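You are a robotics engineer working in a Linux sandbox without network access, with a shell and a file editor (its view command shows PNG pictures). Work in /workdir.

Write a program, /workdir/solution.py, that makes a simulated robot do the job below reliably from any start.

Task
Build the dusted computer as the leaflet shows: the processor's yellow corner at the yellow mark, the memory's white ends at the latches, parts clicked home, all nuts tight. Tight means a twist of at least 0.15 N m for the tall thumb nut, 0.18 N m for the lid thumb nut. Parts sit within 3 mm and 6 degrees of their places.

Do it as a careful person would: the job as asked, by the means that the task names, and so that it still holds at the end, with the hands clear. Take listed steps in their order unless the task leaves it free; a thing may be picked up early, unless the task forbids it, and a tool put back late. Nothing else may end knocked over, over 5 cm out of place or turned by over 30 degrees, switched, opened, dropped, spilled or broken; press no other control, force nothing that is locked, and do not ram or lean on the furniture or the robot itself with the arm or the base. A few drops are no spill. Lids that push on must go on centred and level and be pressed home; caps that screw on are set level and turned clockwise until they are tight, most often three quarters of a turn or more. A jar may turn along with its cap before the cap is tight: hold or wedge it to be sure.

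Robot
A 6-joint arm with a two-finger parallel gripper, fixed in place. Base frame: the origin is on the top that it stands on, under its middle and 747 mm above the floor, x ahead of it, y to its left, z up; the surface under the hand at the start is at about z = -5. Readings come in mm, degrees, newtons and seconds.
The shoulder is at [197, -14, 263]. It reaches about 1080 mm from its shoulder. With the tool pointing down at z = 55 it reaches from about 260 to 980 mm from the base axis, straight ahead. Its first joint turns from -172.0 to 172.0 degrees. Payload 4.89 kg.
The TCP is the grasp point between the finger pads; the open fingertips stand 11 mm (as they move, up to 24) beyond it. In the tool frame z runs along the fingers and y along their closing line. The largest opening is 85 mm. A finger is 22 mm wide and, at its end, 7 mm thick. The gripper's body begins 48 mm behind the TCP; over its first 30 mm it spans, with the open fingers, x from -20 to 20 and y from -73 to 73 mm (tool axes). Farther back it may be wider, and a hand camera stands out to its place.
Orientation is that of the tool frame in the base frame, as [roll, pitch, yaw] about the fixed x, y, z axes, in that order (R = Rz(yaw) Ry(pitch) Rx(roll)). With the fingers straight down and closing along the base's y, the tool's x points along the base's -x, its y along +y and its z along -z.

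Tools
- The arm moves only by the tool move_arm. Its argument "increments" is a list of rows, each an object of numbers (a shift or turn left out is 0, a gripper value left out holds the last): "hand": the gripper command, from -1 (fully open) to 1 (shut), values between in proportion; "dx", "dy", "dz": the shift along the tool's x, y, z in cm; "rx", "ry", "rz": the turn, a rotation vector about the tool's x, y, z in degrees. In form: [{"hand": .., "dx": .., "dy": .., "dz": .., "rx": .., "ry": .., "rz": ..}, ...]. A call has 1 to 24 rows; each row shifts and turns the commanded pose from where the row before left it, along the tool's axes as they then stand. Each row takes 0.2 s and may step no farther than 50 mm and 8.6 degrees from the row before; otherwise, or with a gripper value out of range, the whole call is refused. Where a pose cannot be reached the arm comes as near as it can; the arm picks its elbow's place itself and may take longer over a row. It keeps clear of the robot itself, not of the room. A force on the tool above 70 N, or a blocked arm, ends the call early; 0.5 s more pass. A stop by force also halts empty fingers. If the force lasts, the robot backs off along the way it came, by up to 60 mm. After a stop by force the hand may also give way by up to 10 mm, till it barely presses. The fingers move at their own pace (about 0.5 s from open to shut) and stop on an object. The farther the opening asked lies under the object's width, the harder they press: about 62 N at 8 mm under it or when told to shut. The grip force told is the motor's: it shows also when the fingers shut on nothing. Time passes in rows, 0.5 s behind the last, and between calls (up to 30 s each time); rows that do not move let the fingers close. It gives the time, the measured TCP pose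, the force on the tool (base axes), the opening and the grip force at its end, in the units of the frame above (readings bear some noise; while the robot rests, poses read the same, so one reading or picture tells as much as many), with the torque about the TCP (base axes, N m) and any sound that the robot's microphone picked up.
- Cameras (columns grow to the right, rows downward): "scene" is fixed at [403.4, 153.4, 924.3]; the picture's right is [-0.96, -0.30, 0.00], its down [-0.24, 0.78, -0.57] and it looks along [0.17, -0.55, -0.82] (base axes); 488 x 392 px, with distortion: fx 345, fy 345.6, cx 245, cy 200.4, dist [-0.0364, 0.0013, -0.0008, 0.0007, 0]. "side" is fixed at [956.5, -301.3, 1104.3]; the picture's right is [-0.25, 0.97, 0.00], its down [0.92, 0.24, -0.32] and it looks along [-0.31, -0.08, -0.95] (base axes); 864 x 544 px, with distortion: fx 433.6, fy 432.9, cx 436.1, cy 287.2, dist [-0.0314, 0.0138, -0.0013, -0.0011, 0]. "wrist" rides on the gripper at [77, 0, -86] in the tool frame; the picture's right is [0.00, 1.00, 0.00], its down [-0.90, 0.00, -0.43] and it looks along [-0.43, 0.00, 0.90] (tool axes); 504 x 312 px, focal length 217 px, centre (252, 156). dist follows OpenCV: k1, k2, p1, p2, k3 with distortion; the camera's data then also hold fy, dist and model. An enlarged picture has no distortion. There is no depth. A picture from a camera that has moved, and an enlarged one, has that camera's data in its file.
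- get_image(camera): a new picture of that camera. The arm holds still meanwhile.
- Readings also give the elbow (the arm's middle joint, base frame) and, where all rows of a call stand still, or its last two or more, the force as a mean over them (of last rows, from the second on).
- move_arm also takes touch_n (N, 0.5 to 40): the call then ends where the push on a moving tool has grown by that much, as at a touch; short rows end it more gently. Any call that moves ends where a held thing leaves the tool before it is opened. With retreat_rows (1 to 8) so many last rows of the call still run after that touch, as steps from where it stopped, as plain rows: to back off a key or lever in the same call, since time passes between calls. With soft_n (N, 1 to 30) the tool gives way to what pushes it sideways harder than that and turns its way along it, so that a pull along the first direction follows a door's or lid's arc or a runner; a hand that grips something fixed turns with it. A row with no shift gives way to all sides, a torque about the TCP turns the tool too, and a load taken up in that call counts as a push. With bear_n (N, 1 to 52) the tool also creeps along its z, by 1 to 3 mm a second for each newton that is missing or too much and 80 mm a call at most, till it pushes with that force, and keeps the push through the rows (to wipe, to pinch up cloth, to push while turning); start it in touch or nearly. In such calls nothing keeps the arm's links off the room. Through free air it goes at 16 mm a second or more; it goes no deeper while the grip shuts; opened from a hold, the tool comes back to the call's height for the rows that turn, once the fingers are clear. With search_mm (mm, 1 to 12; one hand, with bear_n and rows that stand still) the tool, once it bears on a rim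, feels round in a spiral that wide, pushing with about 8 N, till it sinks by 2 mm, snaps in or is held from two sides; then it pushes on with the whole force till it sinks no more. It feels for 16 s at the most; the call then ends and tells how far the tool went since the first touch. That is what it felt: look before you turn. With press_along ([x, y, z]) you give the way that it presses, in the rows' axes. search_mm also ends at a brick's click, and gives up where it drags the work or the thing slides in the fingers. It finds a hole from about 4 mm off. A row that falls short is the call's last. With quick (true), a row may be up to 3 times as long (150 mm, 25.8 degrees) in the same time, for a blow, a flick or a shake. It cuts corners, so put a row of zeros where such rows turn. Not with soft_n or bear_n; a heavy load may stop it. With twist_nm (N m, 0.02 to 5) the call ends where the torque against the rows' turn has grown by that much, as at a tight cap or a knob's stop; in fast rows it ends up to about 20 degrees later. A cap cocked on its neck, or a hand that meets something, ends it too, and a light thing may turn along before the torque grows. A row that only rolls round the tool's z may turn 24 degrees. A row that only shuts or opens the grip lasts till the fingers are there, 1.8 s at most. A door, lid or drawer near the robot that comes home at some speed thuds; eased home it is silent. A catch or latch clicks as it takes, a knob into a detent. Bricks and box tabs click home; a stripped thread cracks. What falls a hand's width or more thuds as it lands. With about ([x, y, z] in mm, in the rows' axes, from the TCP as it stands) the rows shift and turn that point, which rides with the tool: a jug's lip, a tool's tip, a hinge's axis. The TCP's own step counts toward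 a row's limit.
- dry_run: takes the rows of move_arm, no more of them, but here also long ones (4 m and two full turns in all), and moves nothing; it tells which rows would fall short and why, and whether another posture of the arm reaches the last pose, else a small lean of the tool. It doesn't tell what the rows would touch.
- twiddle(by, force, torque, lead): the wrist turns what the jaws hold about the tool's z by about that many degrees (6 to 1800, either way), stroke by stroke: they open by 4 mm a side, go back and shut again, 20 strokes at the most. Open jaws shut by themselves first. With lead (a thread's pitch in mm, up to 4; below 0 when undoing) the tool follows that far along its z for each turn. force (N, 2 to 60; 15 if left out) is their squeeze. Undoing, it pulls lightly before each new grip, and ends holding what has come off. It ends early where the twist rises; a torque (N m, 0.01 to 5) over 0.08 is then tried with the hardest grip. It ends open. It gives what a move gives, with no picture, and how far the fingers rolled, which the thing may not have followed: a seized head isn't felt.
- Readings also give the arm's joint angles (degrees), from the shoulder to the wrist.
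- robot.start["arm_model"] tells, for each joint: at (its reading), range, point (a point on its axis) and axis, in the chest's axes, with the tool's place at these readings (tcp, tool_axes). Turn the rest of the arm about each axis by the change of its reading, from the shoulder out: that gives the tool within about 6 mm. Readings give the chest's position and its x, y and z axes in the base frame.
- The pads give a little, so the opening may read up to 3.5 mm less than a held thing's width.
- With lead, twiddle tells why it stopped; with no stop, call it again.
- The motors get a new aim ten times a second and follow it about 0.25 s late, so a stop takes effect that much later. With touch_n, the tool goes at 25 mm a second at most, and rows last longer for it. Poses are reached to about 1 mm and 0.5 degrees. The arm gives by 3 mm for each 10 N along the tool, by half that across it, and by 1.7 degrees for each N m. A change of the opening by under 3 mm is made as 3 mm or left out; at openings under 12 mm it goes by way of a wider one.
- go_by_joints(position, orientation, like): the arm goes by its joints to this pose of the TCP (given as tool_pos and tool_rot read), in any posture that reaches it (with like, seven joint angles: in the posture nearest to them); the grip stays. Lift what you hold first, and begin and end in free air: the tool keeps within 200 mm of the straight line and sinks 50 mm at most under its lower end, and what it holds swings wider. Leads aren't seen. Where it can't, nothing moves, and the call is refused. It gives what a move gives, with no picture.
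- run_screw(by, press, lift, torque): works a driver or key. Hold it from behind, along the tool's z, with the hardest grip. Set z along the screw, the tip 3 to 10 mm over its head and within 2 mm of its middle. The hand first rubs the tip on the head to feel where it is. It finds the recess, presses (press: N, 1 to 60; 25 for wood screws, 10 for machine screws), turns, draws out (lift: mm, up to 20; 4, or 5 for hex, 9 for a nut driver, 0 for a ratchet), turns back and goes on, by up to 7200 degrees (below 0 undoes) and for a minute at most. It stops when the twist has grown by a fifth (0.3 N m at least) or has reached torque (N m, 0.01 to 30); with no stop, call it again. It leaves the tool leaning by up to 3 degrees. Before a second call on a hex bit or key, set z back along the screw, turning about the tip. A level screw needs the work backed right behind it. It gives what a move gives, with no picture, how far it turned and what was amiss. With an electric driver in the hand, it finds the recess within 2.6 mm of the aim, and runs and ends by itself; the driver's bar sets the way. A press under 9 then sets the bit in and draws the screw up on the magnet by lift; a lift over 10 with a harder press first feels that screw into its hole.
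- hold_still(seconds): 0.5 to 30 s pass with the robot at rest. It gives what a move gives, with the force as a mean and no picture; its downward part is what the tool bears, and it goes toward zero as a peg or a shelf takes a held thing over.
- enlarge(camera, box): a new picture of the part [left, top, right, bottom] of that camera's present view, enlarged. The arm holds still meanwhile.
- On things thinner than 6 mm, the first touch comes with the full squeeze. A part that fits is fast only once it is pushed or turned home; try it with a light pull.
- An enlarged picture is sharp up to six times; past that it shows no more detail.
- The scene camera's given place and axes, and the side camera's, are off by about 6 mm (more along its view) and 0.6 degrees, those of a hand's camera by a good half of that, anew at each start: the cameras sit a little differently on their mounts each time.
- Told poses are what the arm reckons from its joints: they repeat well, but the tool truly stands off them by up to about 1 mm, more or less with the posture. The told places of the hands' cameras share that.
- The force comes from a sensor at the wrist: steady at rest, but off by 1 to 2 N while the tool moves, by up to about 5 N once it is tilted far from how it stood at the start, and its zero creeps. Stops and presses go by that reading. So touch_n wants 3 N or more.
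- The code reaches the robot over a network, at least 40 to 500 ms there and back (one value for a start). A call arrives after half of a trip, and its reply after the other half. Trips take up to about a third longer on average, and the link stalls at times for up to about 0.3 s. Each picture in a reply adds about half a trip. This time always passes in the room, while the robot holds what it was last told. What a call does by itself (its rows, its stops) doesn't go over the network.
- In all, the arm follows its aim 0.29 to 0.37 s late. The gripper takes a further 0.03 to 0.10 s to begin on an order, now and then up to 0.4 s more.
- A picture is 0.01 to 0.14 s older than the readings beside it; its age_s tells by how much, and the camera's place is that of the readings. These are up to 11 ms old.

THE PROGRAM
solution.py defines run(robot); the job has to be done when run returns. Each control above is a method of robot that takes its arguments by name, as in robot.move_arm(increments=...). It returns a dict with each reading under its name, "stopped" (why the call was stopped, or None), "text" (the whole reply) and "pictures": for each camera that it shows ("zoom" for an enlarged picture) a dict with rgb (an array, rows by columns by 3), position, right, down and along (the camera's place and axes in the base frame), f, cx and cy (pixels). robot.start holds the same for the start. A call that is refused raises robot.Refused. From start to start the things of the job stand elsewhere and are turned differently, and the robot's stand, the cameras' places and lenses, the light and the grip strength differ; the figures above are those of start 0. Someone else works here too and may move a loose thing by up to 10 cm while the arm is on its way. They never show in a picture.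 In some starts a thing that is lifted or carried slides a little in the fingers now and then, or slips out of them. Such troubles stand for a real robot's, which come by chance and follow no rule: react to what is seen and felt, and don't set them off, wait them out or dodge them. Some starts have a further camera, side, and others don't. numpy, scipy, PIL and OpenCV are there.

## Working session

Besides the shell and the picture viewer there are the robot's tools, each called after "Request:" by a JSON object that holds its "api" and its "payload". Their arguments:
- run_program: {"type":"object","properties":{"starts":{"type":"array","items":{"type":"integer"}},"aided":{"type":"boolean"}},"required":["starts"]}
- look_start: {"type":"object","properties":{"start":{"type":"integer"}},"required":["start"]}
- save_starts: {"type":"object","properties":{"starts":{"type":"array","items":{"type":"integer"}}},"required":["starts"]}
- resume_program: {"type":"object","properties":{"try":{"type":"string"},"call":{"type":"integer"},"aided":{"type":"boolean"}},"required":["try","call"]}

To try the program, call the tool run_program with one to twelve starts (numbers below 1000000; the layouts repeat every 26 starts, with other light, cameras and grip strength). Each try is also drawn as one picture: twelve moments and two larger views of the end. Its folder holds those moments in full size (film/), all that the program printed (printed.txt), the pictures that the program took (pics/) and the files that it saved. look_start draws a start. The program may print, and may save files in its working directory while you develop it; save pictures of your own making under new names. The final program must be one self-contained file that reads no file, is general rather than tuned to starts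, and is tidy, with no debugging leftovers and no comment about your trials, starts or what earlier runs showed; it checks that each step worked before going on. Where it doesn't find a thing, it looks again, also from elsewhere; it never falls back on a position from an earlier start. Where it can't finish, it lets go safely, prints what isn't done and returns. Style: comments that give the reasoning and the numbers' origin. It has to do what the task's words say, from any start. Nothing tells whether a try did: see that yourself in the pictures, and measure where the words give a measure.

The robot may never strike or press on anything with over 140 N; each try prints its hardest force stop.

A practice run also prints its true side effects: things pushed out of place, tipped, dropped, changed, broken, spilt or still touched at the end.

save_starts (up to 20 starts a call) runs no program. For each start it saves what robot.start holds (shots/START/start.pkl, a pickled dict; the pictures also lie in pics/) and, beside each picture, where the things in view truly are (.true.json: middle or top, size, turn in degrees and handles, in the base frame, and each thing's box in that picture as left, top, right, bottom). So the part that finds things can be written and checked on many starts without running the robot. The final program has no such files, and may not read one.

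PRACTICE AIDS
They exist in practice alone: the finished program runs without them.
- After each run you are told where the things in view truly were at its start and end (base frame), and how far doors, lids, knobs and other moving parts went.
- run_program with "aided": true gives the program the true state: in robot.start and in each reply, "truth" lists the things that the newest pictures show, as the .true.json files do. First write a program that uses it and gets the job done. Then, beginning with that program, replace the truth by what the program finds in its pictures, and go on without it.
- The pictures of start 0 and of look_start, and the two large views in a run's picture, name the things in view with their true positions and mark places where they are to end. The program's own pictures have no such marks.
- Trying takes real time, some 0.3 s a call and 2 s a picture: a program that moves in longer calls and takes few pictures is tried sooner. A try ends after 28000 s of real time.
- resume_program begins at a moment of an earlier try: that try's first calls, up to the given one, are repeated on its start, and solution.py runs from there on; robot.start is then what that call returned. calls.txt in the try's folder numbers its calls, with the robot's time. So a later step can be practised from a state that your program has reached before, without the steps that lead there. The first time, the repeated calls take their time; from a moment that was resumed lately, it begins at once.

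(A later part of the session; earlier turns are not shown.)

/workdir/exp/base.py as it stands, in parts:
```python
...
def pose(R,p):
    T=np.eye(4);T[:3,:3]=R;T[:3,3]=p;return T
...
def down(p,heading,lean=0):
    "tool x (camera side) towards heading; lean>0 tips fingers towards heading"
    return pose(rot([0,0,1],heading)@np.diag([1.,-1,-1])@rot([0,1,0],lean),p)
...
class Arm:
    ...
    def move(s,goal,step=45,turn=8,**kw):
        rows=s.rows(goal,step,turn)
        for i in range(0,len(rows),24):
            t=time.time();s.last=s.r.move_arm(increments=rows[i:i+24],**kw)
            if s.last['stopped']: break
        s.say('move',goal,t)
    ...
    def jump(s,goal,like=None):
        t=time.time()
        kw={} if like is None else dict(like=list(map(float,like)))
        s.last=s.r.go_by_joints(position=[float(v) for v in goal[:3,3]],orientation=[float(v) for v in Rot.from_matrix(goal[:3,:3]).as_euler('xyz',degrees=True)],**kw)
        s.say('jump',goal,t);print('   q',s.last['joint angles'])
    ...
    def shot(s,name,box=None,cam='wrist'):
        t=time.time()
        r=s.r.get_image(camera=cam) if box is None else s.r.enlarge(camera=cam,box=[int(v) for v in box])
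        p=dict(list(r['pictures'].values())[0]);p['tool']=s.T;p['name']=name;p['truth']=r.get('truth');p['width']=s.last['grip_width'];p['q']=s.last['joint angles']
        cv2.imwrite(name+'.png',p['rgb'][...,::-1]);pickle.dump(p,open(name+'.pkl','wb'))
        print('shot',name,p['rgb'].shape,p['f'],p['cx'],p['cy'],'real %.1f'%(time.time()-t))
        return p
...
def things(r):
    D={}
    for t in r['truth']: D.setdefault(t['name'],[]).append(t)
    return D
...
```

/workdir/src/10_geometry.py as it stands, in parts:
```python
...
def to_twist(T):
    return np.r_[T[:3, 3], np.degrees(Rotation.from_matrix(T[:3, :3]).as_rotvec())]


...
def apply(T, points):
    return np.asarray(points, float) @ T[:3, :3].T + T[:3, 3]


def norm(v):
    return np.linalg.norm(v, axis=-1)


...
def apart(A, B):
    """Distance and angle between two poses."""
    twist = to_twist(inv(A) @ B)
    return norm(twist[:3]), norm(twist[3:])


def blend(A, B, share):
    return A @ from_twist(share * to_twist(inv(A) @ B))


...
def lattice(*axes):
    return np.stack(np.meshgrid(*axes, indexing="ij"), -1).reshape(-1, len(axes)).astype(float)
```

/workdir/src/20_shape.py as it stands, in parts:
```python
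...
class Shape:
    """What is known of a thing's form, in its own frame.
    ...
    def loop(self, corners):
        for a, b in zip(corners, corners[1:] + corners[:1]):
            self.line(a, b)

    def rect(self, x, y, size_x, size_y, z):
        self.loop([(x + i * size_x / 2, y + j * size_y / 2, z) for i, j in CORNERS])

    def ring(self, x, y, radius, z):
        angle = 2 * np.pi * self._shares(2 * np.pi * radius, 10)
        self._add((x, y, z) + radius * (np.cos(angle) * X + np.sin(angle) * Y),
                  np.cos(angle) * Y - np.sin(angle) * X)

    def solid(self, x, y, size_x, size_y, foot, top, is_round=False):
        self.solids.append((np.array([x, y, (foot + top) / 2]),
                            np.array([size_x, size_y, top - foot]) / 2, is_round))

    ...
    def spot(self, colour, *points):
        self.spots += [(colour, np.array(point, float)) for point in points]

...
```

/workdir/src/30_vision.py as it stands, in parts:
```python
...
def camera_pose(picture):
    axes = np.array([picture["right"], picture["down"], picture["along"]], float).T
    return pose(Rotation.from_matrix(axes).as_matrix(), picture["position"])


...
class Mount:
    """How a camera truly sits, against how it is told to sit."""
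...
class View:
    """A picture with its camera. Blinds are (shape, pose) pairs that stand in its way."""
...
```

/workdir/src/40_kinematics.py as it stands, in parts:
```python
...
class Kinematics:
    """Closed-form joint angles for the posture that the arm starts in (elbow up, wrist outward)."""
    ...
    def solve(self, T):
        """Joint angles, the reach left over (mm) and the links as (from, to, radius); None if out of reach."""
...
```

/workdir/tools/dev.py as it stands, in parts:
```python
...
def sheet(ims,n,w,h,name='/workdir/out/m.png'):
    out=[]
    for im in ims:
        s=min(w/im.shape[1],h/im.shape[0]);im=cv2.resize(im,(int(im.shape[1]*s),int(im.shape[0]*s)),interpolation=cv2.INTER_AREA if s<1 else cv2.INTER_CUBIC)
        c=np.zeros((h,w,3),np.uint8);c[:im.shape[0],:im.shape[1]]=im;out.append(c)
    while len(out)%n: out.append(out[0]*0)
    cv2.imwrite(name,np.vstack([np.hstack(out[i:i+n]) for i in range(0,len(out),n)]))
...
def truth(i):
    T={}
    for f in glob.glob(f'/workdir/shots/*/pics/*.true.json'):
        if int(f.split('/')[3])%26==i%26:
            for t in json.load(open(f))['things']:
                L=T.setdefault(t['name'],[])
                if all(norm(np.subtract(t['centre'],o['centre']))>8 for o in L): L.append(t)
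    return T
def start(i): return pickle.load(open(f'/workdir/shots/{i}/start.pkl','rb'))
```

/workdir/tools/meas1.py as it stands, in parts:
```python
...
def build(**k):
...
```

View /workdir/out/m.png

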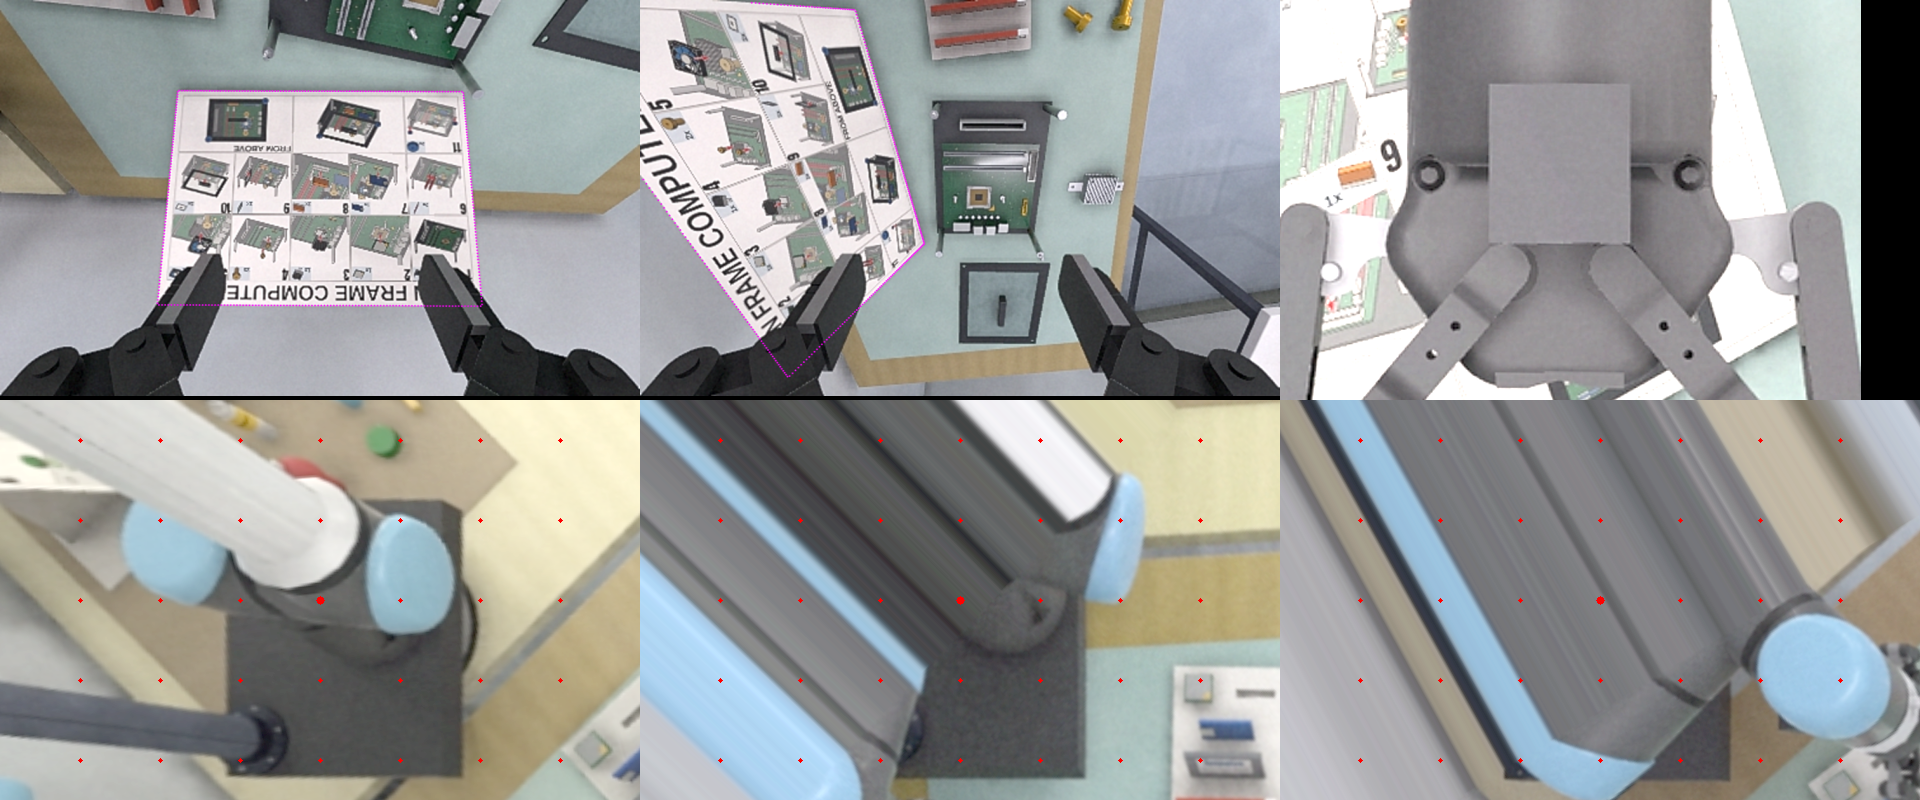

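```bash
cd /workdir
python3 - <<'E'
exec(open('/workdir/tools/dev.py').read())
A=[]
for i in range(27):
    s=start(i);T=pose(Rotation.from_euler('xyz',s['tool_rot'],degrees=True).as_matrix(),s['tool_pos']);L=inv(T)@camera_pose(s['pictures']['wrist']);A.append(np.r_[L[:3,3],np.degrees(np.arcsin(L[0,2]))])
    if i in(0,21): print(Kinematics(s).solve(T)[0],s['joint angles'])
A=np.array(A);print(np.median(A,0),A.min(0),A.max(0))
E
cat > src/50_things.py <<'E'
# ------------------------------------------------------------------ things
# Sizes are those of the kit, measured in close-up pictures. Each part's own
# frame has z up as it is built in, with the origin under its middle.

def frame_shape():
    s = Shape(3)
    s.box(0, 0, 259.6, 199.6, 0, 7, top_only=True)
    s.box(-25, 0, 170, 170, 14, 16, top_only=True)  # main board
    for i, j in CORNERS:
        s.rod(120 * i, 90 * j, 6, 8, 90)  # post
        if i == j:
            s.rod(120 * i, 90 * j, 3, 90, 103)  # stud for the lid
        corner = np.array([-40 + 22 * i, 18 + 22 * j, 24])  # guide of the processor's socket
        s.line(corner, corner - 10 * i * X)
        s.line(corner, corner - 10 * j * Y)
    s.box(-40, 18, 44, 44, 16, 20.9)  # processor's socket
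    s.rect(-40, 18, 33.9, 33.9, 20.9)
    s.rect(-40, 18, 13.8, 13.8, 20.9)
    for y in (-26, 62):
        s.rod(-40, y, 2, 26, 42.6)  # stud for the heat sink
    for x in (18, 44):
        s.box(x, 14, 8.3, 136, 16, 24.4)  # memory slot
        s.box(x, -56.6, 8.1, 5.2, 16, 25.8)  # its latch
    s.box(-60, -70, 31.8, 8.3, 16, 24.5)  # card slot
    s.box(22, -75, 55.8, 13.8, 16, 27)  # power socket
    s.box(94, 0, 14.1, 107, 8, 32)  # drive bay
    for y, width, top in ((-31, 17.8, 31.7), (-6, 16, 41.8), (18, 16, 41.8), (50, 31.8, 27.7)):
        s.box(-101.4, y, 19, width, 16, top, top_only=True)  # port
    for k in range(7):
        s.rod(-82, 12 * k - 20, 2.8, 16, 23.7, top_only=True)  # capacitor
    s.spot("green", *lattice((-8, 2), (-45, -15, 20, 60), (16,)), (-60, -45, 16), (-30, -60, 16), (-65, 70, 16))
    s.spot("dark", *lattice((72, 116), (-68, 0, 68), (8,)), *lattice((-70, 0), (-93, 93), (8,)), (-121, -55, 8))
    s.spot("pale", (-101, -31, 32), (-101, -6, 42), (-101, 18, 42), (-101, 52, 28), (8, -75, 25), (36, -75, 25))
    s.spot("gold", (-52, 18, 21), (-28, 18, 21), (-40, 6, 21), (-40, 30, 21), (-68, -70, 23), (-52, -70, 23))
    return s


def holder_shape():
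    s = Shape(3)
    s.box(0, 0, 249.4, 149.4, 0, 16)
    s.rect(90, -35, 10.6, 53, 16)
    s.solid(90, 40, 27, 27, 16, 25)  # the processor's pedestal
    s.spot("pale", *lattice((5, 55, 115), (-66, 66), (16,)), (60, 0, 16), (115, 0, 16), (-25, -68, 16), (-25, 68, 16))
    s.spot("red", *lattice((-104, -64), (-40, 5, 55), (34,)))
    s.spot("blue", (30, -20, 50), (30, 10, 50))
    return s


def leaflet_shape():
    s = Shape(8)
    foot, top = np.array([0, -96.5, 5.7]), np.array([0, 53, 265.6])
    s.loop([foot - 209.5 * X, foot + 209.5 * X, top + 209.5 * X, top - 209.5 * X])
    s.spot("pale", *[foot + k * (top - foot) + x * X for x in np.linspace(-195, 195, 7) for k in (0.04, 0.3, 0.6)])
    s.spot("ground", *lattice((-190, -95, 0, 95, 190), (-112,), (0,)), *lattice((-228, 228), (-100,), (0,)))
    return s


def leaflet_bulk():
    """The sloping leaflet as a stair of boxes, and the wall that it stands before."""
    s = Shape(1)
    for k in range(1, 9):
        front = -100 + 150 * (k - 1) / 8
        s.solid(0, (front + 100) / 2, 430, 100 - front, 0, 272 * k / 8)
    s.solid(0, 400, 3000, 300, 0, 1500)
    return s


def stand_shape():
    """The robot's own plate, mast and first joint, in the base frame."""
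    s = Shape(1)
    s.solid(20, -48, 275, 350, -20, 102)
    s.solid(-80, -175, 80, 80, 0, 1200, True)
    s.solid(60, 0, 160, 160, 0, 340, True)
    return s


def processor_shape():
    s = Shape(1)
    s.box(0, 0, 37.4, 37.4, 0, 1.9)
    s.box(0, 0, 32.8, 32.8, 1.9, 4.7)
    s.line((-15.8, -4.3, 4.7), (-4.3, -15.8, 4.7))
    s.spot("gold", (-13, -13, 4.7), (-13.5, -10, 4.7), (-10, -13.5, 4.7))
    s.spot("pale", (0, 0, 4.7), (12, 12, 4.7), (12, -12, 4.7), (-12, 12, 4.7))
    s.spot("green", *lattice((-17.8, 17.8), (-10, 10), (1.9,)), *lattice((-10, 10), (-17.8, 17.8), (1.9,)))
    return s


def sink_shape():
    s = Shape(1.2)
    s.box(0, 0, 51.8, 52, 0, 24.1)
    s.box(0, 0, 17.9, 103.4, 0, 2.9)
    for y in (-44, 44):
        s.ring(0, y, 2.77, 2.9)
    for i, j in CORNERS:
        s.rod(20 * i, 20 * j, 1.55, 24.1, 28.8)
    s.spot("grey", *lattice((-20, 0, 20), (-20, 0, 20), (24,)), *lattice((-5, 5), (-48, -38, 38, 48), (3,)))
    s.spot("ground", *lattice((-20, 20), (-45, 45), (0,)), *lattice((-36, 36), (-15, 15), (0,)), (0, 60, 0), (0, -60, 0))
    return s


def fan_shape():
    s = Shape(1.2)
    s.box(0, 0, 49.9, 49.9, 0, 13.8)
    s.ring(0, 0, 22.5, 13.8)
    s.ring(0, 0, 8.5, 13.8)
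    for i, j in CORNERS:
        s.ring(20 * i, 20 * j, 2, 13.8)
    s.spot("pale", (0, 0, 14), *lattice((-3.5, 3.5), (-3.5, 3.5), (14,)))
    s.spot("dark", *lattice((-21, 21), (-17, 17), (14,)), *lattice((-17, 17), (-21, 21), (14,)))
    s.spot("ground", (34, 0, 0), (-34, 0, 0), (0, 34, 0), (0, -34, 0))
    return s


def tall_nut_shape():
    s = Shape(1)
    s.rod(0, 0, 12.45, 26, 36.9)
    s.rod(0, 0, 7, 0, 26)
    s.ring(0, 0, 2.2, 0)
    s.ring(0, 0, 2.2, 36.9)
    for x, y in ((1, 0), (0.7, 0.72), (0.7, -0.72), (-1, 0)):
        s.spot("gold", (7 * x, 7 * y, 4), (7 * x, 7 * y, 15), (12.5 * x, 12.5 * y, 31))
    s.spot("gold", (6, 0, 37), (-6, 0, 37))
    s.spot("ground", *lattice((0,), (-12, 12), (3, 14)), (0, 0, -7), (0, 0, 45), (0, 19, 31), (0, -19, 31))
    return s


def lid_nut_shape():
    s = Shape(1)
    s.rod(0, 0, 14, 4.2, 15)
    s.solid(0, 0, 16, 16, 0, 4.2, True)
    s.ring(0, 0, 3.2, 15)
    s.spot("blue", *lattice((-7, 7), (-7, 7), (15,)), (10, 0, 15), (-10, 0, 15), (0, 10, 15), (0, -10, 15))
    s.spot("ground", *lattice((-16, 16), (-16, 16), (6,)), (22, 0, 6), (-22, 0, 6), (0, 22, 6), (0, -22, 6))
    return s


def memory_shape():
    s = Shape(1.2)
    s.box(0, 0, 6.9, 132.6, 5, 33.8)
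    s.solid(0, 0, 1.4, 132.6, 0, 5)
    s.loop([(-3.45, -52, 5), (-3.45, -52, 33.8), (3.45, -52, 33.8), (3.45, -52, 5)])
    s.spot("red", *lattice((0,), (-46, -20, 10, 40, 56, 62), (33.8,)), *lattice((-3.5, 3.5), (-40, 10, 60), (25,)))
    s.spot("pale", (0, -57, 33.8), (0, -62, 33.8), (3.5, -59, 25), (-3.5, -59, 25))
    return s


def card_shape():
    s = Shape(1.2)
    s.box(0, 0, 69.5, 4.9, 8, 49.7)
    s.box(-26, 0, 17.8, 11.7, 26, 42.2)  # port
    s.solid(0, 0, 25, 1.6, 0, 8)
    s.spot("blue", *lattice((-28, 0, 28), (0,), (49.7,)), *lattice((0, 26), (-2.5, 2.5), (20, 34)))
    s.spot("grey", *lattice((-30, -22), (-5.9, 5.9), (34,)), *lattice((-26,), (-4.3, 4.3), (42.2,)))
    return s


def power_shape():
    s = Shape(1)
    s.box(0, 0, 51.1, 8.4, 0, 12)
    s.box(0, 0, 48, 10, 12, 35.9)
    s.spot("orange", *lattice((-19, 0, 19), (-5, 5), (17, 31)), (-15, 0, 36), (15, 0, 36))
    s.spot("pale", *lattice((-20, 0, 20), (-4.2, 4.2), (6,)))
    s.spot("ground", (0, 0, 45), (0, 0, -9), (32, 0, 24), (-32, 0, 24))
    return s


def drive_shape():
    s = Shape(1.5)
    s.box(0, 0, 7, 99.8, 0, 69.9)
    for x in (-3.5, 3.5):
        s.loop([(x, -35, 27.6), (x, 35, 27.6), (x, 35, 63.7), (x, -35, 63.7)])  # label
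    s.spot("grey", *lattice((0,), (-40, 0, 40), (70,)), *lattice((-3.5, 3.5), (-43, 43), (20, 60)))
    s.spot("pale", *lattice((-3.5, 3.5), (-31, 31), (44, 60)))
    return s


def lid_shape():
    s = Shape(2.5)
    s.box(0, 0, 259.5, 199.5, 0, 4)
    s.rect(0, 0, 211.8, 156, 4)  # window
    s.box(0, 0, 78, 15, 4.5, 26.5)  # handle
    for k in (-1, 1):
        s.ring(120 * k, 90 * k, 3.8, 4)
    s.spot("dark", *lattice((0, -28, 28), (0,), (26.5,)), *lattice((-118, 118), (-60, 0, 60), (4,)),
           *lattice((-100, -50, 0, 50, 100), (-89, 89), (4,)))
    s.spot("ground", *lattice((-80, 0, 80), (-55, 55), (4,)))
    return s


def fingertip(opening):
    """How far the fingertips stand beyond the TCP: they swing on links 57 mm long."""
    return np.sqrt(57.15 ** 2 - (opening / 2 - 4.9) ** 2) - 32.4


def finger_links(opening):
    """One finger's links as (from, to) in the tool's y and z, with their half width in x."""
    knuckle = np.array([opening / 2 + 7.5, fingertip(opening) - 43])
    joint = knuckle + (17.5, -7)
    return ((knuckle, np.array([13, -77]), 19.5), (knuckle, joint, 14),
            (joint, np.array([60, -65 - opening / 4]), 13))


def hand_shape(opening):
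    """The fingers as the hand's camera sees them, in the tool frame."""
    s = Shape(1)
    tip = fingertip(opening)
    for side in (-1, 1):
        s.solid(0, side * (opening / 2 + 3.6), 22, 7.2, tip - 37.5, tip)
        s.solid(0, side * (opening / 2 + 10.5), 15, 7.5, tip - 40, tip - 5.5)
        for a, b, half_width in finger_links(opening):
            for y, z in np.linspace(a, b, 2 + int(norm(b - a) / 15)):
                s.solid(0, side * y, 2 * half_width, 17, z - 9, z + 9)
    return s


@lru_cache(maxsize=None)
def hand_balls(opening):
    """The hand as balls (x, y, z, radius) in the tool frame."""
    tip = fingertip(opening)
    finger = [lattice((-7.5, 0, 7.5), (opening / 2 + 3.5,), tip - np.arange(3.5, 38, 7.5), (3.5,)),
              lattice((-3.5, 3.5), (opening / 2 + 10.5,), tip - np.arange(10, 38, 8), (3.5,))]
    for a, b, half_width in finger_links(opening):
        for y, z in np.linspace(a, b, 2 + int(norm(b - a) / 12)):
            finger.append(lattice((7 - half_width, half_width - 7), (y,), (z,), (7,)))
    finger = np.vstack(finger)
    body = [lattice((0,), (-26, 0, 26), (-80, -95), (17,)), lattice((0,), (-12, 12), (-63,), (16,)),
            lattice((0,), (0,), (-122, -145), (42,)), lattice((-42,), (-9, 9), (-95, -108), (18,)),
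            [(81, 0, -97, 22), (55, 0, -112, 10)]]  # palm, motor, its side box, camera on its bracket
    return np.vstack([finger, finger * (1, -1, 1, 1), *body])


E
cat > src/60_arm.py <<'E'
# --------------------------------------------------------------------- arm

class Trouble(Exception):
    """A step did not work."""


MOST_ROWS, ROW_MM, ROW_DEGREES = 24, 45, 8  # within move_arm's limits
OPEN = 85


class Arm:
    """The robot's controls in terms of poses, and its latest readings."""

    def __init__(self, robot):
        self.robot = robot
        self.kinematics = Kinematics(robot.start)
        self.sounds = ""
        self._note(robot.start)
        self.wide = robot.start["pictures"]["wrist"]
        self.told_lens = inv(self.tool) @ camera_pose(self.wide)
        self.mount = Mount()

    def _note(self, reply):
        self.reply = reply
        self.tool = pose(Rotation.from_euler("xyz", reply["tool_rot"], degrees=True).as_matrix(), reply["tool_pos"])
        self.opening, self.force = reply["grip_width"], np.array(reply["ft_force"])
        self.stopped = reply["stopped"]

    def call(self, control, **arguments):
        self._note(getattr(self.robot, control)(**arguments))

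    @property
    def lens(self):
        """The hand camera's true pose in the tool frame."""
        return self.told_lens @ self.mount.error

    def follow(self, poses, **options):
        """Run through poses, one row each; False if the move was stopped."""
        rows, last = [], self.tool
        for T in poses:
            step = to_twist(inv(last) @ T) * (0.1, 0.1, 0.1, 1, 1, 1)
            rows.append(dict(zip(("dx", "dy", "dz", "rx", "ry", "rz"), step.tolist())))
            last = T
        for first in range(0, len(rows), MOST_ROWS):
            self.call("move_arm", increments=rows[first:first + MOST_ROWS], **options)
            if self.stopped:
                return False
        return True

    def line(self, goal, pace=ROW_MM, **options):
        """Go straight to a pose by pace mm a row."""
        distance, angle = apart(self.tool, goal)
        count = int(max(distance / pace, angle / min(ROW_DEGREES, pace / 2))) + 1
        return self.follow([blend(self.tool, goal, (k + 1) / count) for k in range(count)], **options)

    def rest(self, seconds=0.5):
        self.call("hold_still", seconds=seconds)

    def jaws(self, opening):
        self.call("move_arm", increments=[{"hand": float(np.clip(1 - 2 * opening / OPEN, -1, 1))}])

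    def picture(self, box=None):
        """A view from the hand's camera, enlarged to a box if one is given."""
        if box is None:
            picture = self.robot.get_image(camera="wrist")["pictures"]["wrist"]
        else:
            picture = self.robot.enlarge(camera="wrist", box=[int(round(v)) for v in box])["pictures"]["zoom"]
        # The arm still creeps when a move reports, so the picture tells its pose better.
        self.tool = camera_pose(picture) @ inv(self.told_lens)
        return View(picture, self.mount, [(hand_shape(self.opening), self.tool)])

    def close_up(self, points):
        """A view enlarged as far as it still shows the points (six times at most)."""
        size = np.array(self.wide["rgb"].shape[1::-1])
        local = apply(inv(self.tool @ self.lens), points)
        pixels = np.clip(size / 2 + self.wide["f"] * local[:, :2] / np.maximum(local[:, 2:], 1), 0, size)
        half = size / 2 * np.clip((np.ptp(pixels, axis=0) / size).max(), 1 / 6, 1)
        if half[0] > 0.45 * size[0]:
            return self.picture()
        middle = np.clip((pixels.min(0) + pixels.max(0)) / 2, half, size - half)
        return self.picture(np.r_[middle - half, middle + half])

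    def panorama(self):
        """The part of the view that the fingers leave free, in six enlarged tiles."""
        width, height = np.array(self.wide["rgb"].shape[1::-1]) / 3
        return [self.picture((i * width, j * height, (i + 1) * width, (j + 1) * height))
                for j in range(2) for i in range(3)]


E
cat > exp/e4.py <<'E'
def run(robot):
    import builtins
    global print
    log=open('log.txt','w');print=lambda *a: builtins.print(*a,file=log,flush=True)
    a=Arm(robot);D=things(robot.start)
    def go(g):
        try: a.jump(g);return True
        except robot.Refused as e: print('refused',e);return False
    p=a.T.copy();p[2,3]=430;a.move(p)
    a.shot('scene',cam='scene')
    c=np.array(D['computer frame'][0]['centre']);c[2]=0;h0=np.degrees(np.arctan2(c[1],c[0]-60))
    zoom_fixed(a,'scene',c,200,'scenez')
    r=np.hypot(c[0]-60,c[1]);e=np.array([60,0,0])+(c-[60,0,0])*np.clip(r,480,620)/r+[0,0,540]
    for i,(h,l) in enumerate(((60,15),(180,15),(280,15))):
        T=down([0,0,0],h0+h,l);T[:3,3]=e-T[:3,:3]@[77,0,-86]
        if go(T):
            for j in range(2):
                for k in range(3): a.shot(f's{i}_{j}{k}',[168*k,104*j,168*k+168,104*j+104])
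def zoom_fixed(a,cam,P,rad,name):
    c=a.r.start['pictures'][cam];d=np.asarray(P)-c['position'];z=d@c['along'];u=c['cx']+c['f']*(d@c['right'])/z;v=c['cy']+c['f']*(d@c['down'])/z;r=c['f']*rad/z
    H,W=c['rgb'].shape[:2]
    a.shot(name,[max(0,u-r),max(0,v-r),min(W,u+r),min(H,v+r)],cam)
E
cat exp/base.py exp/e4.py > solution.py
```

```text
[-96.01  -9.99   0.   119.88 109.89  90.   -96.01] [-96.0, -10.0, 0.0, 119.9, 109.8, 90.0, -96.0]
[-83.37  -6.07   0.   122.31 116.23  90.   -83.37] [-83.4, -6.1, 0.0, 122.3, 116.2, 90.0, -83.3]
[ 76.4   -0.33 -86.6  -25.46] [ 76.05  -0.6  -87.   -25.59] [ 77.4   -0.05 -86.3  -25.37]
```

Request:
{"api": "run_program", "payload": {"starts": [1,3,6,8,11,17,18,20,24,25], "aided": true}}

```text
start 1: the program ran to its end; ended at 19 s after 24 calls; force stops 0; side effects: none; picture: runs/008_start1/film.png
truly, at the start (base frame, mm): computer frame middle [760.0, -185.0, 42.0], turned 177.0 degrees; processor middle [391.0, -305.0, 18.0], turned -175.0 degrees; heat sink middle [1056.0, 8.0, 6.0], turned 89.0 degrees; window lid middle [1083.0, -194.0, 4.0], turned 111.0 degrees; tall thumb nut middle [564.0, -37.0, 1.0], turned 131.0 degrees; tall thumb nut middle [570.0, -128.0, 1.0], turned 151.0 degrees; cooling fan middle [877.0, -11.0, -3.0], turned -80.0 degrees; memory stick middle [581.0, -248.0, 10.0], turned -175.0 degrees; memory stick middle [541.0, -252.0, 10.0], turned -175.0 degrees; network card middle [446.0, -260.0, 18.0], turned 95.0 degrees; power module middle [427.0, -64.0, -4.0], turned -100.0 degrees; solid state drive middle [497.0, -256.0, 28.0], turned -175.0 degrees; lid thumb nut middle [508.0, -14.0, -2.0], turned -172.0 degrees; lid thumb nut middle [433.0, -141.0, -2.0],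 turned 132.0 degrees; parts holder middle [477.0, -257.0, 3.0], turned -175.0 degrees
truly, at the end (base frame, mm): computer frame middle [760.0, -185.0, 42.0], turned 177.0 degrees; processor middle [391.0, -305.0, 18.0], turned -175.0 degrees; heat sink middle [1056.0, 8.0, 6.0], turned 89.0 degrees; window lid middle [1083.0, -194.0, 4.0], turned 111.0 degrees; tall thumb nut middle [564.0, -37.0, 1.0], turned 131.0 degrees; tall thumb nut middle [570.0, -128.0, 1.0], turned 151.0 degrees; cooling fan middle [877.0, -11.0, -3.0], turned -80.0 degrees; memory stick middle [581.0, -248.0, 10.0], turned -175.0 degrees; memory stick middle [541.0, -252.0, 10.0], turned -175.0 degrees; network card middle [446.0, -260.0, 18.0], turned 95.0 degrees; power module middle [427.0, -64.0, -4.0], turned -100.0 degrees; solid state drive middle [497.0, -256.0, 28.0], turned -175.0 degrees; lid thumb nut middle [508.0, -14.0, -2.0], turned -172.0 degrees; lid thumb nut middle [433.0, -141.0, -2.0], turned 132.0 degrees

start 3: the program ran to its end; ended at 20 s after 24 calls; force stops 0; side effects: none; picture: runs/008_start3/film.png
truly, at the start (base frame, mm): computer frame middle [702.0, -343.0, 44.0], turned 174.0 degrees; processor middle [317.0, -385.0, 19.0], turned 168.0 degrees; heat sink middle [1008.0, -200.0, 7.0], turned -171.0 degrees; window lid middle [1014.0, -404.0, 6.0], turned 158.0 degrees; tall thumb nut middle [617.0, -190.0, 2.0], turned -89.0 degrees; tall thumb nut middle [537.0, -207.0, 2.0], turned -58.0 degrees; cooling fan middle [771.0, -151.0, -1.0], turned -123.0 degrees; memory stick middle [515.0, -387.0, 12.0], turned 168.0 degrees; memory stick middle [476.0, -378.0, 12.0], turned 168.0 degrees; network card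 middle [383.0, -358.0, 20.0], turned 78.0 degrees; power module middle [443.0, -139.0, -3.0], turned -112.0 degrees; solid state drive middle [433.0, -369.0, 30.0], turned 168.0 degrees; lid thumb nut middle [347.0, -193.0, -1.0], turned -11.0 degrees; lid thumb nut middle [361.0, -110.0, -1.0], turned -151.0 degrees; parts holder middle [414.0, -365.0, 4.0], turned 168.0 degrees; leaflet middle [640.0, -615.0, 124.0], turned 171.0 degrees
truly, at the end (base frame, mm): computer frame middle [702.0, -343.0, 44.0], turned 174.0 degrees; processor middle [317.0, -385.0, 19.0], turned 168.0 degrees; heat sink middle [1008.0, -200.0, 7.0], turned -171.0 degrees; window lid middle [1014.0, -404.0, 6.0], turned 158.0 degrees; tall thumb nut middle [617.0, -190.0, 2.0], turned -89.0 degrees; tall thumb nut middle [537.0, -207.0, 2.0], turned -58.0 degrees; cooling fan middle [771.0, -151.0, -1.0], turned -123.0 degrees; memory stick middle [515.0, -387.0, 12.0], turned 168.0 degrees; memory stick middle [476.0, -378.0, 12.0], turned 168.0 degrees; network card middle [383.0, -358.0, 20.0], turned 78.0 degrees; power module middle [443.0, -139.0, -3.0], turned -112.0 degrees; solid state drive middle [433.0, -369.0, 30.0], turned 168.0 degrees; lid thumb nut middle [347.0, -193.0, -1.0], turned -11.0 degrees; lid thumb nut middle [361.0, -110.0, -1.0], turned -151.0 degrees

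start 6: the program ran to its end; ended at 16 s after 24 calls; force stops 0; side effects: none; picture: runs/008_start6/film.png
truly, at the start (base frame, mm): computer frame middle [769.0, -189.0, 52.0], turned -174.0 degrees; processor middle [401.0, -277.0, 27.0], turned -171.0 degrees; heat sink middle [991.0, 36.0, 15.0], turned 152.0 degrees; window lid middle [1052.0, -151.0, 14.0], turned -174.0 degrees; tall thumb nut middle [594.0, 34.0, 10.0], turned -47.0 degrees; tall thumb nut middle [529.0, -74.0, 10.0], turned -20.0 degrees; cooling fan middle [752.0, 49.0, 7.0], turned 102.0 degrees; memory stick middle [586.0, -206.0, 20.0], turned -171.0 degrees; memory stick middle [547.0, -212.0, 20.0], turned -171.0 degrees; network card middle [453.0, -228.0, 28.0], turned 99.0 degrees; power module middle [473.0, -325.0, 5.0], turned -153.0 degrees; solid state drive middle [503.0, -219.0, 38.0], turned -171.0 degrees; lid thumb nut middle [362.0, -82.0, 7.0], turned 131.0 degrees; lid thumb nut middle [413.0, -24.0, 7.0], turned 174.0 degrees; parts holder middle [484.0, -223.0, 12.0], turned -171.0 degrees
truly, at the end (base frame, mm): computer frame middle [769.0, -189.0, 52.0], turned -174.0 degrees; processor middle [401.0, -277.0, 27.0], turned -171.0 degrees; heat sink middle [991.0, 36.0, 15.0], turned 152.0 degrees; window lid middle [1052.0, -151.0, 14.0], turned -174.0 degrees; tall thumb nut middle [594.0, 34.0, 10.0], turned -47.0 degrees; tall thumb nut middle [529.0, -74.0, 10.0], turned -20.0 degrees; cooling fan middle [752.0, 49.0, 7.0], turned 102.0 degrees; memory stick middle [586.0, -206.0, 20.0], turned -171.0 degrees; memory stick middle [547.0, -212.0, 20.0], turned -171.0 degrees; network card middle [453.0, -228.0, 28.0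], turned 99.0 degrees; power module middle [473.0, -325.0, 5.0], turned -153.0 degrees; solid state drive middle [503.0, -219.0, 38.0], turned -171.0 degrees; lid thumb nut middle [362.0, -82.0, 7.0], turned 131.0 degrees; lid thumb nut middle [413.0, -24.0, 7.0], turned 174.0 degrees

start 8: the program ran to its end; ended at 13 s after 24 calls; force stops 0; side effects: none; picture: runs/008_start8/film.png
truly, at the start (base frame, mm): computer frame middle [261.0, 362.0, 42.0], turned 101.0 degrees; processor middle [187.0, 796.0, 18.0], turned 85.0 degrees; heat sink middle [458.0, 277.0, 6.0], turned 95.0 degrees; window lid middle [391.0, 40.0, 4.0], turned -111.0 degrees; tall thumb nut middle [442.0, 477.0, 1.0], turned -9.0 degrees; tall thumb nut middle [407.0, 587.0, 1.0], turned 27.0 degrees; cooling fan middle [474.0, 402.0, -3.0], turned 127.0 degrees; memory stick middle [211.0, 599.0, 10.0], turned 85.0 degrees; memory stick middle [214.0, 639.0, 10.0], turned 85.0 degrees; network card middle [222.0, 734.0, 18.0], turned -5.0 degrees; power module middle [121.0, 790.0, -4.0], turned 140.0 degrees; solid state drive middle [218.0, 683.0, 28.0], turned 85.0 degrees; lid thumb nut middle [369.0, 732.0, -2.0], turned -177.0 degrees; lid thumb nut middle [369.0, 790.0, -2.0], turned -55.0 degrees
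truly, at the end (base frame, mm): computer frame middle [261.0, 362.0, 42.0], turned 101.0 degrees; processor middle [187.0, 796.0, 18.0], turned 85.0 degrees; heat sink middle [458.0, 277.0, 6.0], turned 95.0 degrees; window lid middle [391.0, 40.0, 4.0], turned -111.0 degrees; tall thumb nut middle [442.0, 477.0, 1.0], turned -9.0 degrees; tall thumb nut middle [407.0, 587.0, 1.0], turned 27.0 degrees; cooling fan middle [474.0, 402.0, -3.0], turned 127.0 degrees; memory stick middle [211.0, 599.0, 10.0], turned 85.0 degrees; memory stick middle [214.0, 639.0, 10.0], turned 85.0 degrees; network card middle [222.0, 734.0, 18.0], turned -5.0 degrees; power module middle [121.0, 790.0, -4.0], turned 140.0 degrees; solid state drive middle [218.0, 683.0, 28.0], turned 85.0 degrees; lid thumb nut middle [369.0, 732.0, -2.0], turned -177.0 degrees; lid thumb nut middle [369.0, 790.0, -2.0], turned -55.0 degrees; leaflet middle [-17.0, 450.0, 123.0], turned 95.0 degrees

start 11: the program ran to its end; ended at 13 s after 24 calls; force stops 0; side effects: none; picture: runs/008_start11/film.png
truly, at the start (base frame, mm): computer frame middle [605.0, -450.0, 51.0], turned -138.0 degrees; processor middle [281.0, -221.0, 26.0], turned 128.0 degrees; heat sink middle [915.0, -510.0, 14.0], turned -126.0 degrees; window lid middle [815.0, -717.0, 13.0], turned 137.0 degrees; tall thumb nut middle [598.0, -224.0, 9.0], turned -74.0 degrees; tall thumb nut middle [541.0, -145.0, 9.0], turned -2.0 degrees; cooling fan middle [671.0, -258.0, 6.0], turned -137.0 degrees; memory stick middle [433.0, -349.0, 19.0], turned 128.0 degrees; memory stick middle [408.0, -318.0, 19.0], turned 128.0 degrees; network card middle [349.0, -243.0, 27.0], turned 38.0 degrees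; power module middle [427.0, 35.0, 4.0], turned -169.0 degrees; solid state drive middle [381.0, -283.0, 37.0], turned 128.0 degrees; lid thumb nut middle [474.0, -113.0, 6.0], turned 100.0 degrees; lid thumb nut middle [450.0, -55.0, 6.0], turned -92.0 degrees; parts holder middle [368.0, -267.0, 11.0], turned 128.0 degrees
truly, at the end (base frame, mm): computer frame middle [605.0, -450.0, 51.0], turned -138.0 degrees; processor middle [281.0, -221.0, 26.0], turned 128.0 degrees; heat sink middle [915.0, -510.0, 14.0], turned -126.0 degrees; window lid middle [815.0, -717.0, 13.0], turned 137.0 degrees; tall thumb nut middle [598.0, -224.0, 9.0], turned -74.0 degrees; tall thumb nut middle [541.0, -145.0, 9.0], turned -2.0 degrees; cooling fan middle [671.0, -258.0, 6.0], turned -137.0 degrees; memory stick middle [433.0, -349.0, 19.0], turned 128.0 degrees; memory stick middle [408.0, -318.0, 19.0], turned 128.0 degrees; network card middle [349.0, -243.0, 27.0], turned 38.0 degrees; power module middle [427.0, 35.0, 4.0], turned -169.0 degrees; solid state drive middle [381.0, -283.0, 37.0], turned 128.0 degrees; lid thumb nut middle [474.0, -113.0, 6.0], turned 100.0 degrees; lid thumb nut middle [450.0, -55.0, 6.0], turned -92.0 degrees

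start 17: the program ran to its end; ended at 20 s after 24 calls; force stops 0; side effects: none; picture: runs/008_start17/film.png
truly, at the start (base frame, mm): computer frame middle [721.0, -170.0, 46.0], turned 180.0 degrees; processor middle [330.0, -163.0, 21.0], turned 167.0 degrees; heat sink middle [1077.0, -11.0, 9.0], turned -139.0 degrees; window lid middle [1067.0, -190.0, 8.0], turned 176.0 degrees; tall thumb nut middle [552.0, 39.0, 4.0], turned 5.0 degrees; tall thumb nut middle [625.0, 1.0, 4.0], turned 84.0 degrees; cooling fan middle [911.0, 33.0, 1.0], turned 10.0 degrees; memory stick middle [528.0, -169.0, 14.0], turned 167.0 degrees; memory stick middle [489.0, -160.0, 14.0], turned 167.0 degrees; network card middle [396.0, -138.0, 22.0], turned 77.0 degrees; power module middle [452.0, 53.0, -1.0], turned 131.0 degrees; solid state drive middle [446.0, -150.0, 32.0], turned 167.0 degrees; lid thumb nut middle [361.0, 71.0, 1.0], turned 72.0 degrees; lid thumb nut middle [223.0, -72.0, -1.0], turned 73.0 degrees
truly, at the end (base frame, mm): computer frame middle [721.0, -170.0, 46.0], turned 180.0 degrees; processor middle [330.0, -163.0, 21.0], turned 167.0 degrees; heat sink middle [1077.0, -11.0, 9.0], turned -139.0 degrees; window lid middle [1067.0, -190.0, 8.0], turned 176.0 degrees; tall thumb nut middle [552.0, 39.0, 4.0], turned 5.0 degrees; tall thumb nut middle [625.0, 1.0, 4.0], turned 84.0 degrees; cooling fan middle [911.0, 33.0, 1.0], turned 10.0 degrees; memory stick middle [528.0, -169.0, 14.0], turned 167.0 degrees; memory stick middle [489.0, -160.0, 14.0], turned 167.0 degrees; network card middle [396.0, -138.0, 22.0], turned 77.0 degrees; power module middle [452.0, 53.0, -1.0], turned 131.0 degrees; solid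 state drive middle [446.0, -150.0, 32.0], turned 167.0 degrees; lid thumb nut middle [361.0, 71.0, 1.0], turned 72.0 degrees; lid thumb nut middle [223.0, -72.0, -1.0], turned 73.0 degrees

start 18: the program ran to its end; ended at 24 s after 24 calls; force stops 0; side effects: none; picture: runs/008_start18/film.png
truly, at the start (base frame, mm): computer frame middle [740.0, -278.0, 45.0], turned 177.0 degrees; processor middle [321.0, -389.0, 20.0], turned -175.0 degrees; heat sink middle [833.0, -94.0, 8.0], turned -80.0 degrees; window lid middle [1038.0, -333.0, 7.0], turned 172.0 degrees; tall thumb nut middle [577.0, -128.0, 3.0], turned 8.0 degrees; tall thumb nut middle [499.0, -170.0, 3.0], turned 26.0 degrees; cooling fan middle [652.0, -103.0, 0.0], turned -26.0 degrees; memory stick middle [510.0, -331.0, 13.0], turned -175.0 degrees; memory stick middle [470.0, -334.0, 13.0], turned -175.0 degrees; network card middle [375.0, -343.0, 21.0], turned 95.0 degrees; power module middle [406.0, -191.0, -2.0], turned 120.0 degrees; solid state drive middle [427.0, -339.0, 31.0], turned -175.0 degrees; lid thumb nut middle [454.0, -102.0, 0.0], turned -115.0 degrees; lid thumb nut middle [292.0, -207.0, 0.0], turned -5.0 degrees
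truly, at the end (base frame, mm): computer frame middle [740.0, -278.0, 45.0], turned 177.0 degrees; processor middle [321.0, -389.0, 20.0], turned -175.0 degrees; heat sink middle [833.0, -94.0, 8.0], turned -80.0 degrees; window lid middle [1038.0, -333.0, 7.0], turned 172.0 degrees; tall thumb nut middle [577.0, -128.0, 3.0], turned 8.0 degrees; tall thumb nut middle [499.0, -170.0, 3.0], turned 26.0 degrees; cooling fan middle [652.0, -103.0, 0.0], turned -26.0 degrees; memory stick middle [510.0, -331.0, 13.0], turned -175.0 degrees; memory stick middle [470.0, -334.0, 13.0], turned -175.0 degrees; network card middle [375.0, -343.0, 21.0], turned 95.0 degrees; power module middle [406.0, -191.0, -2.0], turned 120.0 degrees; solid state drive middle [427.0, -339.0, 31.0], turned -175.0 degrees; lid thumb nut middle [454.0, -102.0, 0.0], turned -115.0 degrees; lid thumb nut middle [292.0, -207.0, 0.0], turned -5.0 degrees

start 20: the program ran to its end; ended at 15 s after 24 calls; force stops 0; side effects: none; picture: runs/008_start20/film.png
truly, at the start (base frame, mm): computer frame middle [722.0, -75.0, 47.0], turned 93.0 degrees; processor middle [317.0, -226.0, 22.0], turned -177.0 degrees; heat sink middle [901.0, 102.0, 10.0], turned 102.0 degrees; window lid middle [1016.0, -86.0, 9.0], turned -17.0 degrees; tall thumb nut middle [565.0, 24.0, 6.0], turned -109.0 degrees; tall thumb nut middle [526.0, -45.0, 6.0], turned 94.0 degrees; cooling fan middle [753.0, 110.0, 2.0], turned 107.0 degrees; memory stick middle [508.0, -175.0, 15.0], turned -177.0 degrees; memory stick middle [468.0, -177.0, 15.0], turned -177.0 degrees; network card middle [373.0, -183.0, 23.0], turned 93.0 degrees; power module middle [452.0, -12.0, 1.0], turned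 -127.0 degrees; solid state drive middle [424.0, -180.0, 33.0], turned -177.0 degrees; lid thumb nut middle [515.0, 119.0, 1.0], turned 157.0 degrees; lid thumb nut middle [512.0, 15.0, 3.0], turned -74.0 degrees; parts holder middle [404.0, -181.0, 8.0], turned -177.0 degrees; leaflet middle [688.0, -393.0, 128.0], turned -169.0 degrees
truly, at the end (base frame, mm): computer frame middle [722.0, -75.0, 47.0], turned 93.0 degrees; processor middle [317.0, -226.0, 22.0], turned -177.0 degrees; heat sink middle [901.0, 102.0, 10.0], turned 102.0 degrees; window lid middle [1016.0, -86.0, 9.0], turned -17.0 degrees; tall thumb nut middle [565.0, 24.0, 6.0], turned -109.0 degrees; tall thumb nut middle [526.0, -45.0, 6.0], turned 94.0 degrees; cooling fan middle [753.0, 110.0, 2.0], turned 107.0 degrees; memory stick middle [508.0, -175.0, 15.0], turned -177.0 degrees; memory stick middle [468.0, -177.0, 15.0], turned -177.0 degrees; network card middle [373.0, -183.0, 23.0], turned 93.0 degrees; power module middle [452.0, -12.0, 1.0], turned -127.0 degrees; solid state drive middle [424.0, -180.0, 33.0], turned -177.0 degrees; lid thumb nut middle [515.0, 119.0, 1.0], turned 157.0 degrees; lid thumb nut middle [512.0, 15.0, 3.0], turned -74.0 degrees

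start 24: the program ran to its end; ended at 19 s after 24 calls; force stops 0; side effects: none; picture: runs/008_start24/film.png
truly, at the start (base frame, mm): computer frame middle [358.0, -487.0, 50.0], turned -168.0 degrees; processor middle [288.0, -75.0, 25.0], turned 89.0 degrees; heat sink middle [554.0, -781.0, 13.0], turned -21.0 degrees; window lid middle [335.0, -878.0, 12.0], turned 25.0 degrees; tall thumb nut middle [498.0, -319.0, 9.0], turned 146.0 degrees; tall thumb nut middle [466.0, -243.0, 9.0], turned -29.0 degrees; cooling fan middle [516.0, -646.0, 5.0], turned 10.0 degrees; memory stick middle [325.0, -270.0, 18.0], turned 89.0 degrees; memory stick middle [325.0, -230.0, 18.0], turned 89.0 degrees; network card middle [327.0, -134.0, 26.0], turned -1.0 degrees; power module middle [532.0, -262.0, 3.0], turned 20.0 degrees; solid state drive middle [326.0, -186.0, 36.0], turned 89.0 degrees; lid thumb nut middle [501.0, -66.0, 5.0], turned 105.0 degrees; lid thumb nut middle [522.0, -129.0, 5.0], turned -149.0 degrees
truly, at the end (base frame, mm): computer frame middle [358.0, -487.0, 50.0], turned -168.0 degrees; processor middle [288.0, -75.0, 25.0], turned 89.0 degrees; heat sink middle [554.0, -781.0, 13.0], turned -21.0 degrees; window lid middle [335.0, -878.0, 12.0], turned 25.0 degrees; tall thumb nut middle [498.0, -319.0, 9.0], turned 146.0 degrees; tall thumb nut middle [466.0, -243.0, 9.0], turned -29.0 degrees; cooling fan middle [516.0, -646.0, 5.0], turned 10.0 degrees; memory stick middle [325.0, -270.0, 18.0], turned 89.0 degrees; memory stick middle [325.0, -230.0, 18.0], turned 89.0 degrees; network card middle [327.0, -134.0, 26.0], turned -1.0 degrees; power module middle [532.0, -262.0, 3.0], turned 20.0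 degrees; solid state drive middle [326.0, -186.0, 36.0], turned 89.0 degrees; lid thumb nut middle [501.0, -66.0, 5.0], turned 105.0 degrees; lid thumb nut middle [522.0, -129.0, 5.0], turned -149.0 degrees

start 25: the program ran to its end; ended at 12 s after 24 calls; force stops 0; side effects: none; picture: runs/008_start25/film.png
truly, at the start (base frame, mm): computer frame middle [751.0, -145.0, 50.0], turned -87.0 degrees; processor middle [422.0, -252.0, 25.0], turned -174.0 degrees; heat sink middle [649.0, 56.0, 13.0], turned 9.0 degrees; window lid middle [1023.0, -127.0, 12.0], turned 14.0 degrees; tall thumb nut middle [580.0, -21.0, 8.0], turned 84.0 degrees; tall thumb nut middle [519.0, 3.0, 8.0], turned 154.0 degrees; cooling fan middle [1106.0, 90.0, 5.0], turned -42.0 degrees; memory stick middle [610.0, -191.0, 18.0], turned -174.0 degrees; memory stick middle [570.0, -195.0, 18.0], turned -174.0 degrees; network card middle [475.0, -206.0, 26.0], turned 96.0 degrees; power module middle [462.0, -78.0, 3.0], turned -178.0 degrees; solid state drive middle [526.0, -200.0, 36.0], turned -174.0 degrees; lid thumb nut middle [440.0, -9.0, 5.0], turned 74.0 degrees; lid thumb nut middle [339.0, 8.0, 5.0], turned -148.0 degrees; parts holder middle [507.0, -202.0, 10.0], turned -174.0 degrees
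truly, at the end (base frame, mm): computer frame middle [751.0, -145.0, 50.0], turned -87.0 degrees; processor middle [422.0, -252.0, 25.0], turned -174.0 degrees; heat sink middle [649.0, 56.0, 13.0], turned 9.0 degrees; window lid middle [1023.0, -127.0, 12.0], turned 14.0 degrees; tall thumb nut middle [580.0, -21.0, 8.0], turned 84.0 degrees; tall thumb nut middle [519.0, 3.0, 8.0], turned 154.0 degrees; cooling fan middle [1106.0, 90.0, 5.0], turned -42.0 degrees; memory stick middle [610.0, -191.0, 18.0], turned -174.0 degrees; memory stick middle [570.0, -195.0, 18.0], turned -174.0 degrees; network card middle [475.0, -206.0, 26.0], turned 96.0 degrees; power module middle [462.0, -78.0, 3.0], turned -178.0 degrees; solid state drive middle [526.0, -200.0, 36.0], turned -174.0 degrees; lid thumb nut middle [440.0, -9.0, 5.0], turned 74.0 degrees; lid thumb nut middle [339.0, 8.0, 5.0], turned -148.0 degrees
```

```bash
cd /workdir
grep -c refused runs/008*/log.txt | tr '\n' ' '; python3 - <<'E'
exec(open('/workdir/tools/dev.py').read())
ims=[]
for i,k in ((1,0),(1,1),(1,2),(3,1),(6,0),(8,1),(11,0),(17,0),(18,2),(20,2),(24,1),(25,1)):
    try: ims.append(np.vstack([np.hstack([cv2.imread(f'runs/008_start{i}/s{k}_{j}{c}.png') for c in range(3)]) for j in range(2)]))
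    except Exception as e: print(i,k)
sheet(ims,3,640,266)
E
```

```text
runs/008_start1/log.txt:0 runs/008_start11/log.txt:0 runs/008_start17/log.txt:0 runs/008_start18/log.txt:0 runs/008_start20/log.txt:0 runs/008_start24/log.txt:0 runs/008_start25/log.txt:0 runs/008_start3/log.txt:0 runs/008_start6/log.txt:0 runs/008_start8/log.txt:0 Traceback (most recent call last):
  File "<stdin>", line 1, in <module>
  File "<string>", line 4, in <module>
  File "/workdir/src/50_things.py", line 216, in <module>
    @lru_cache(maxsize=None)
     ^^^^^^^^^
NameError: name 'lru_cache' is not defined
```

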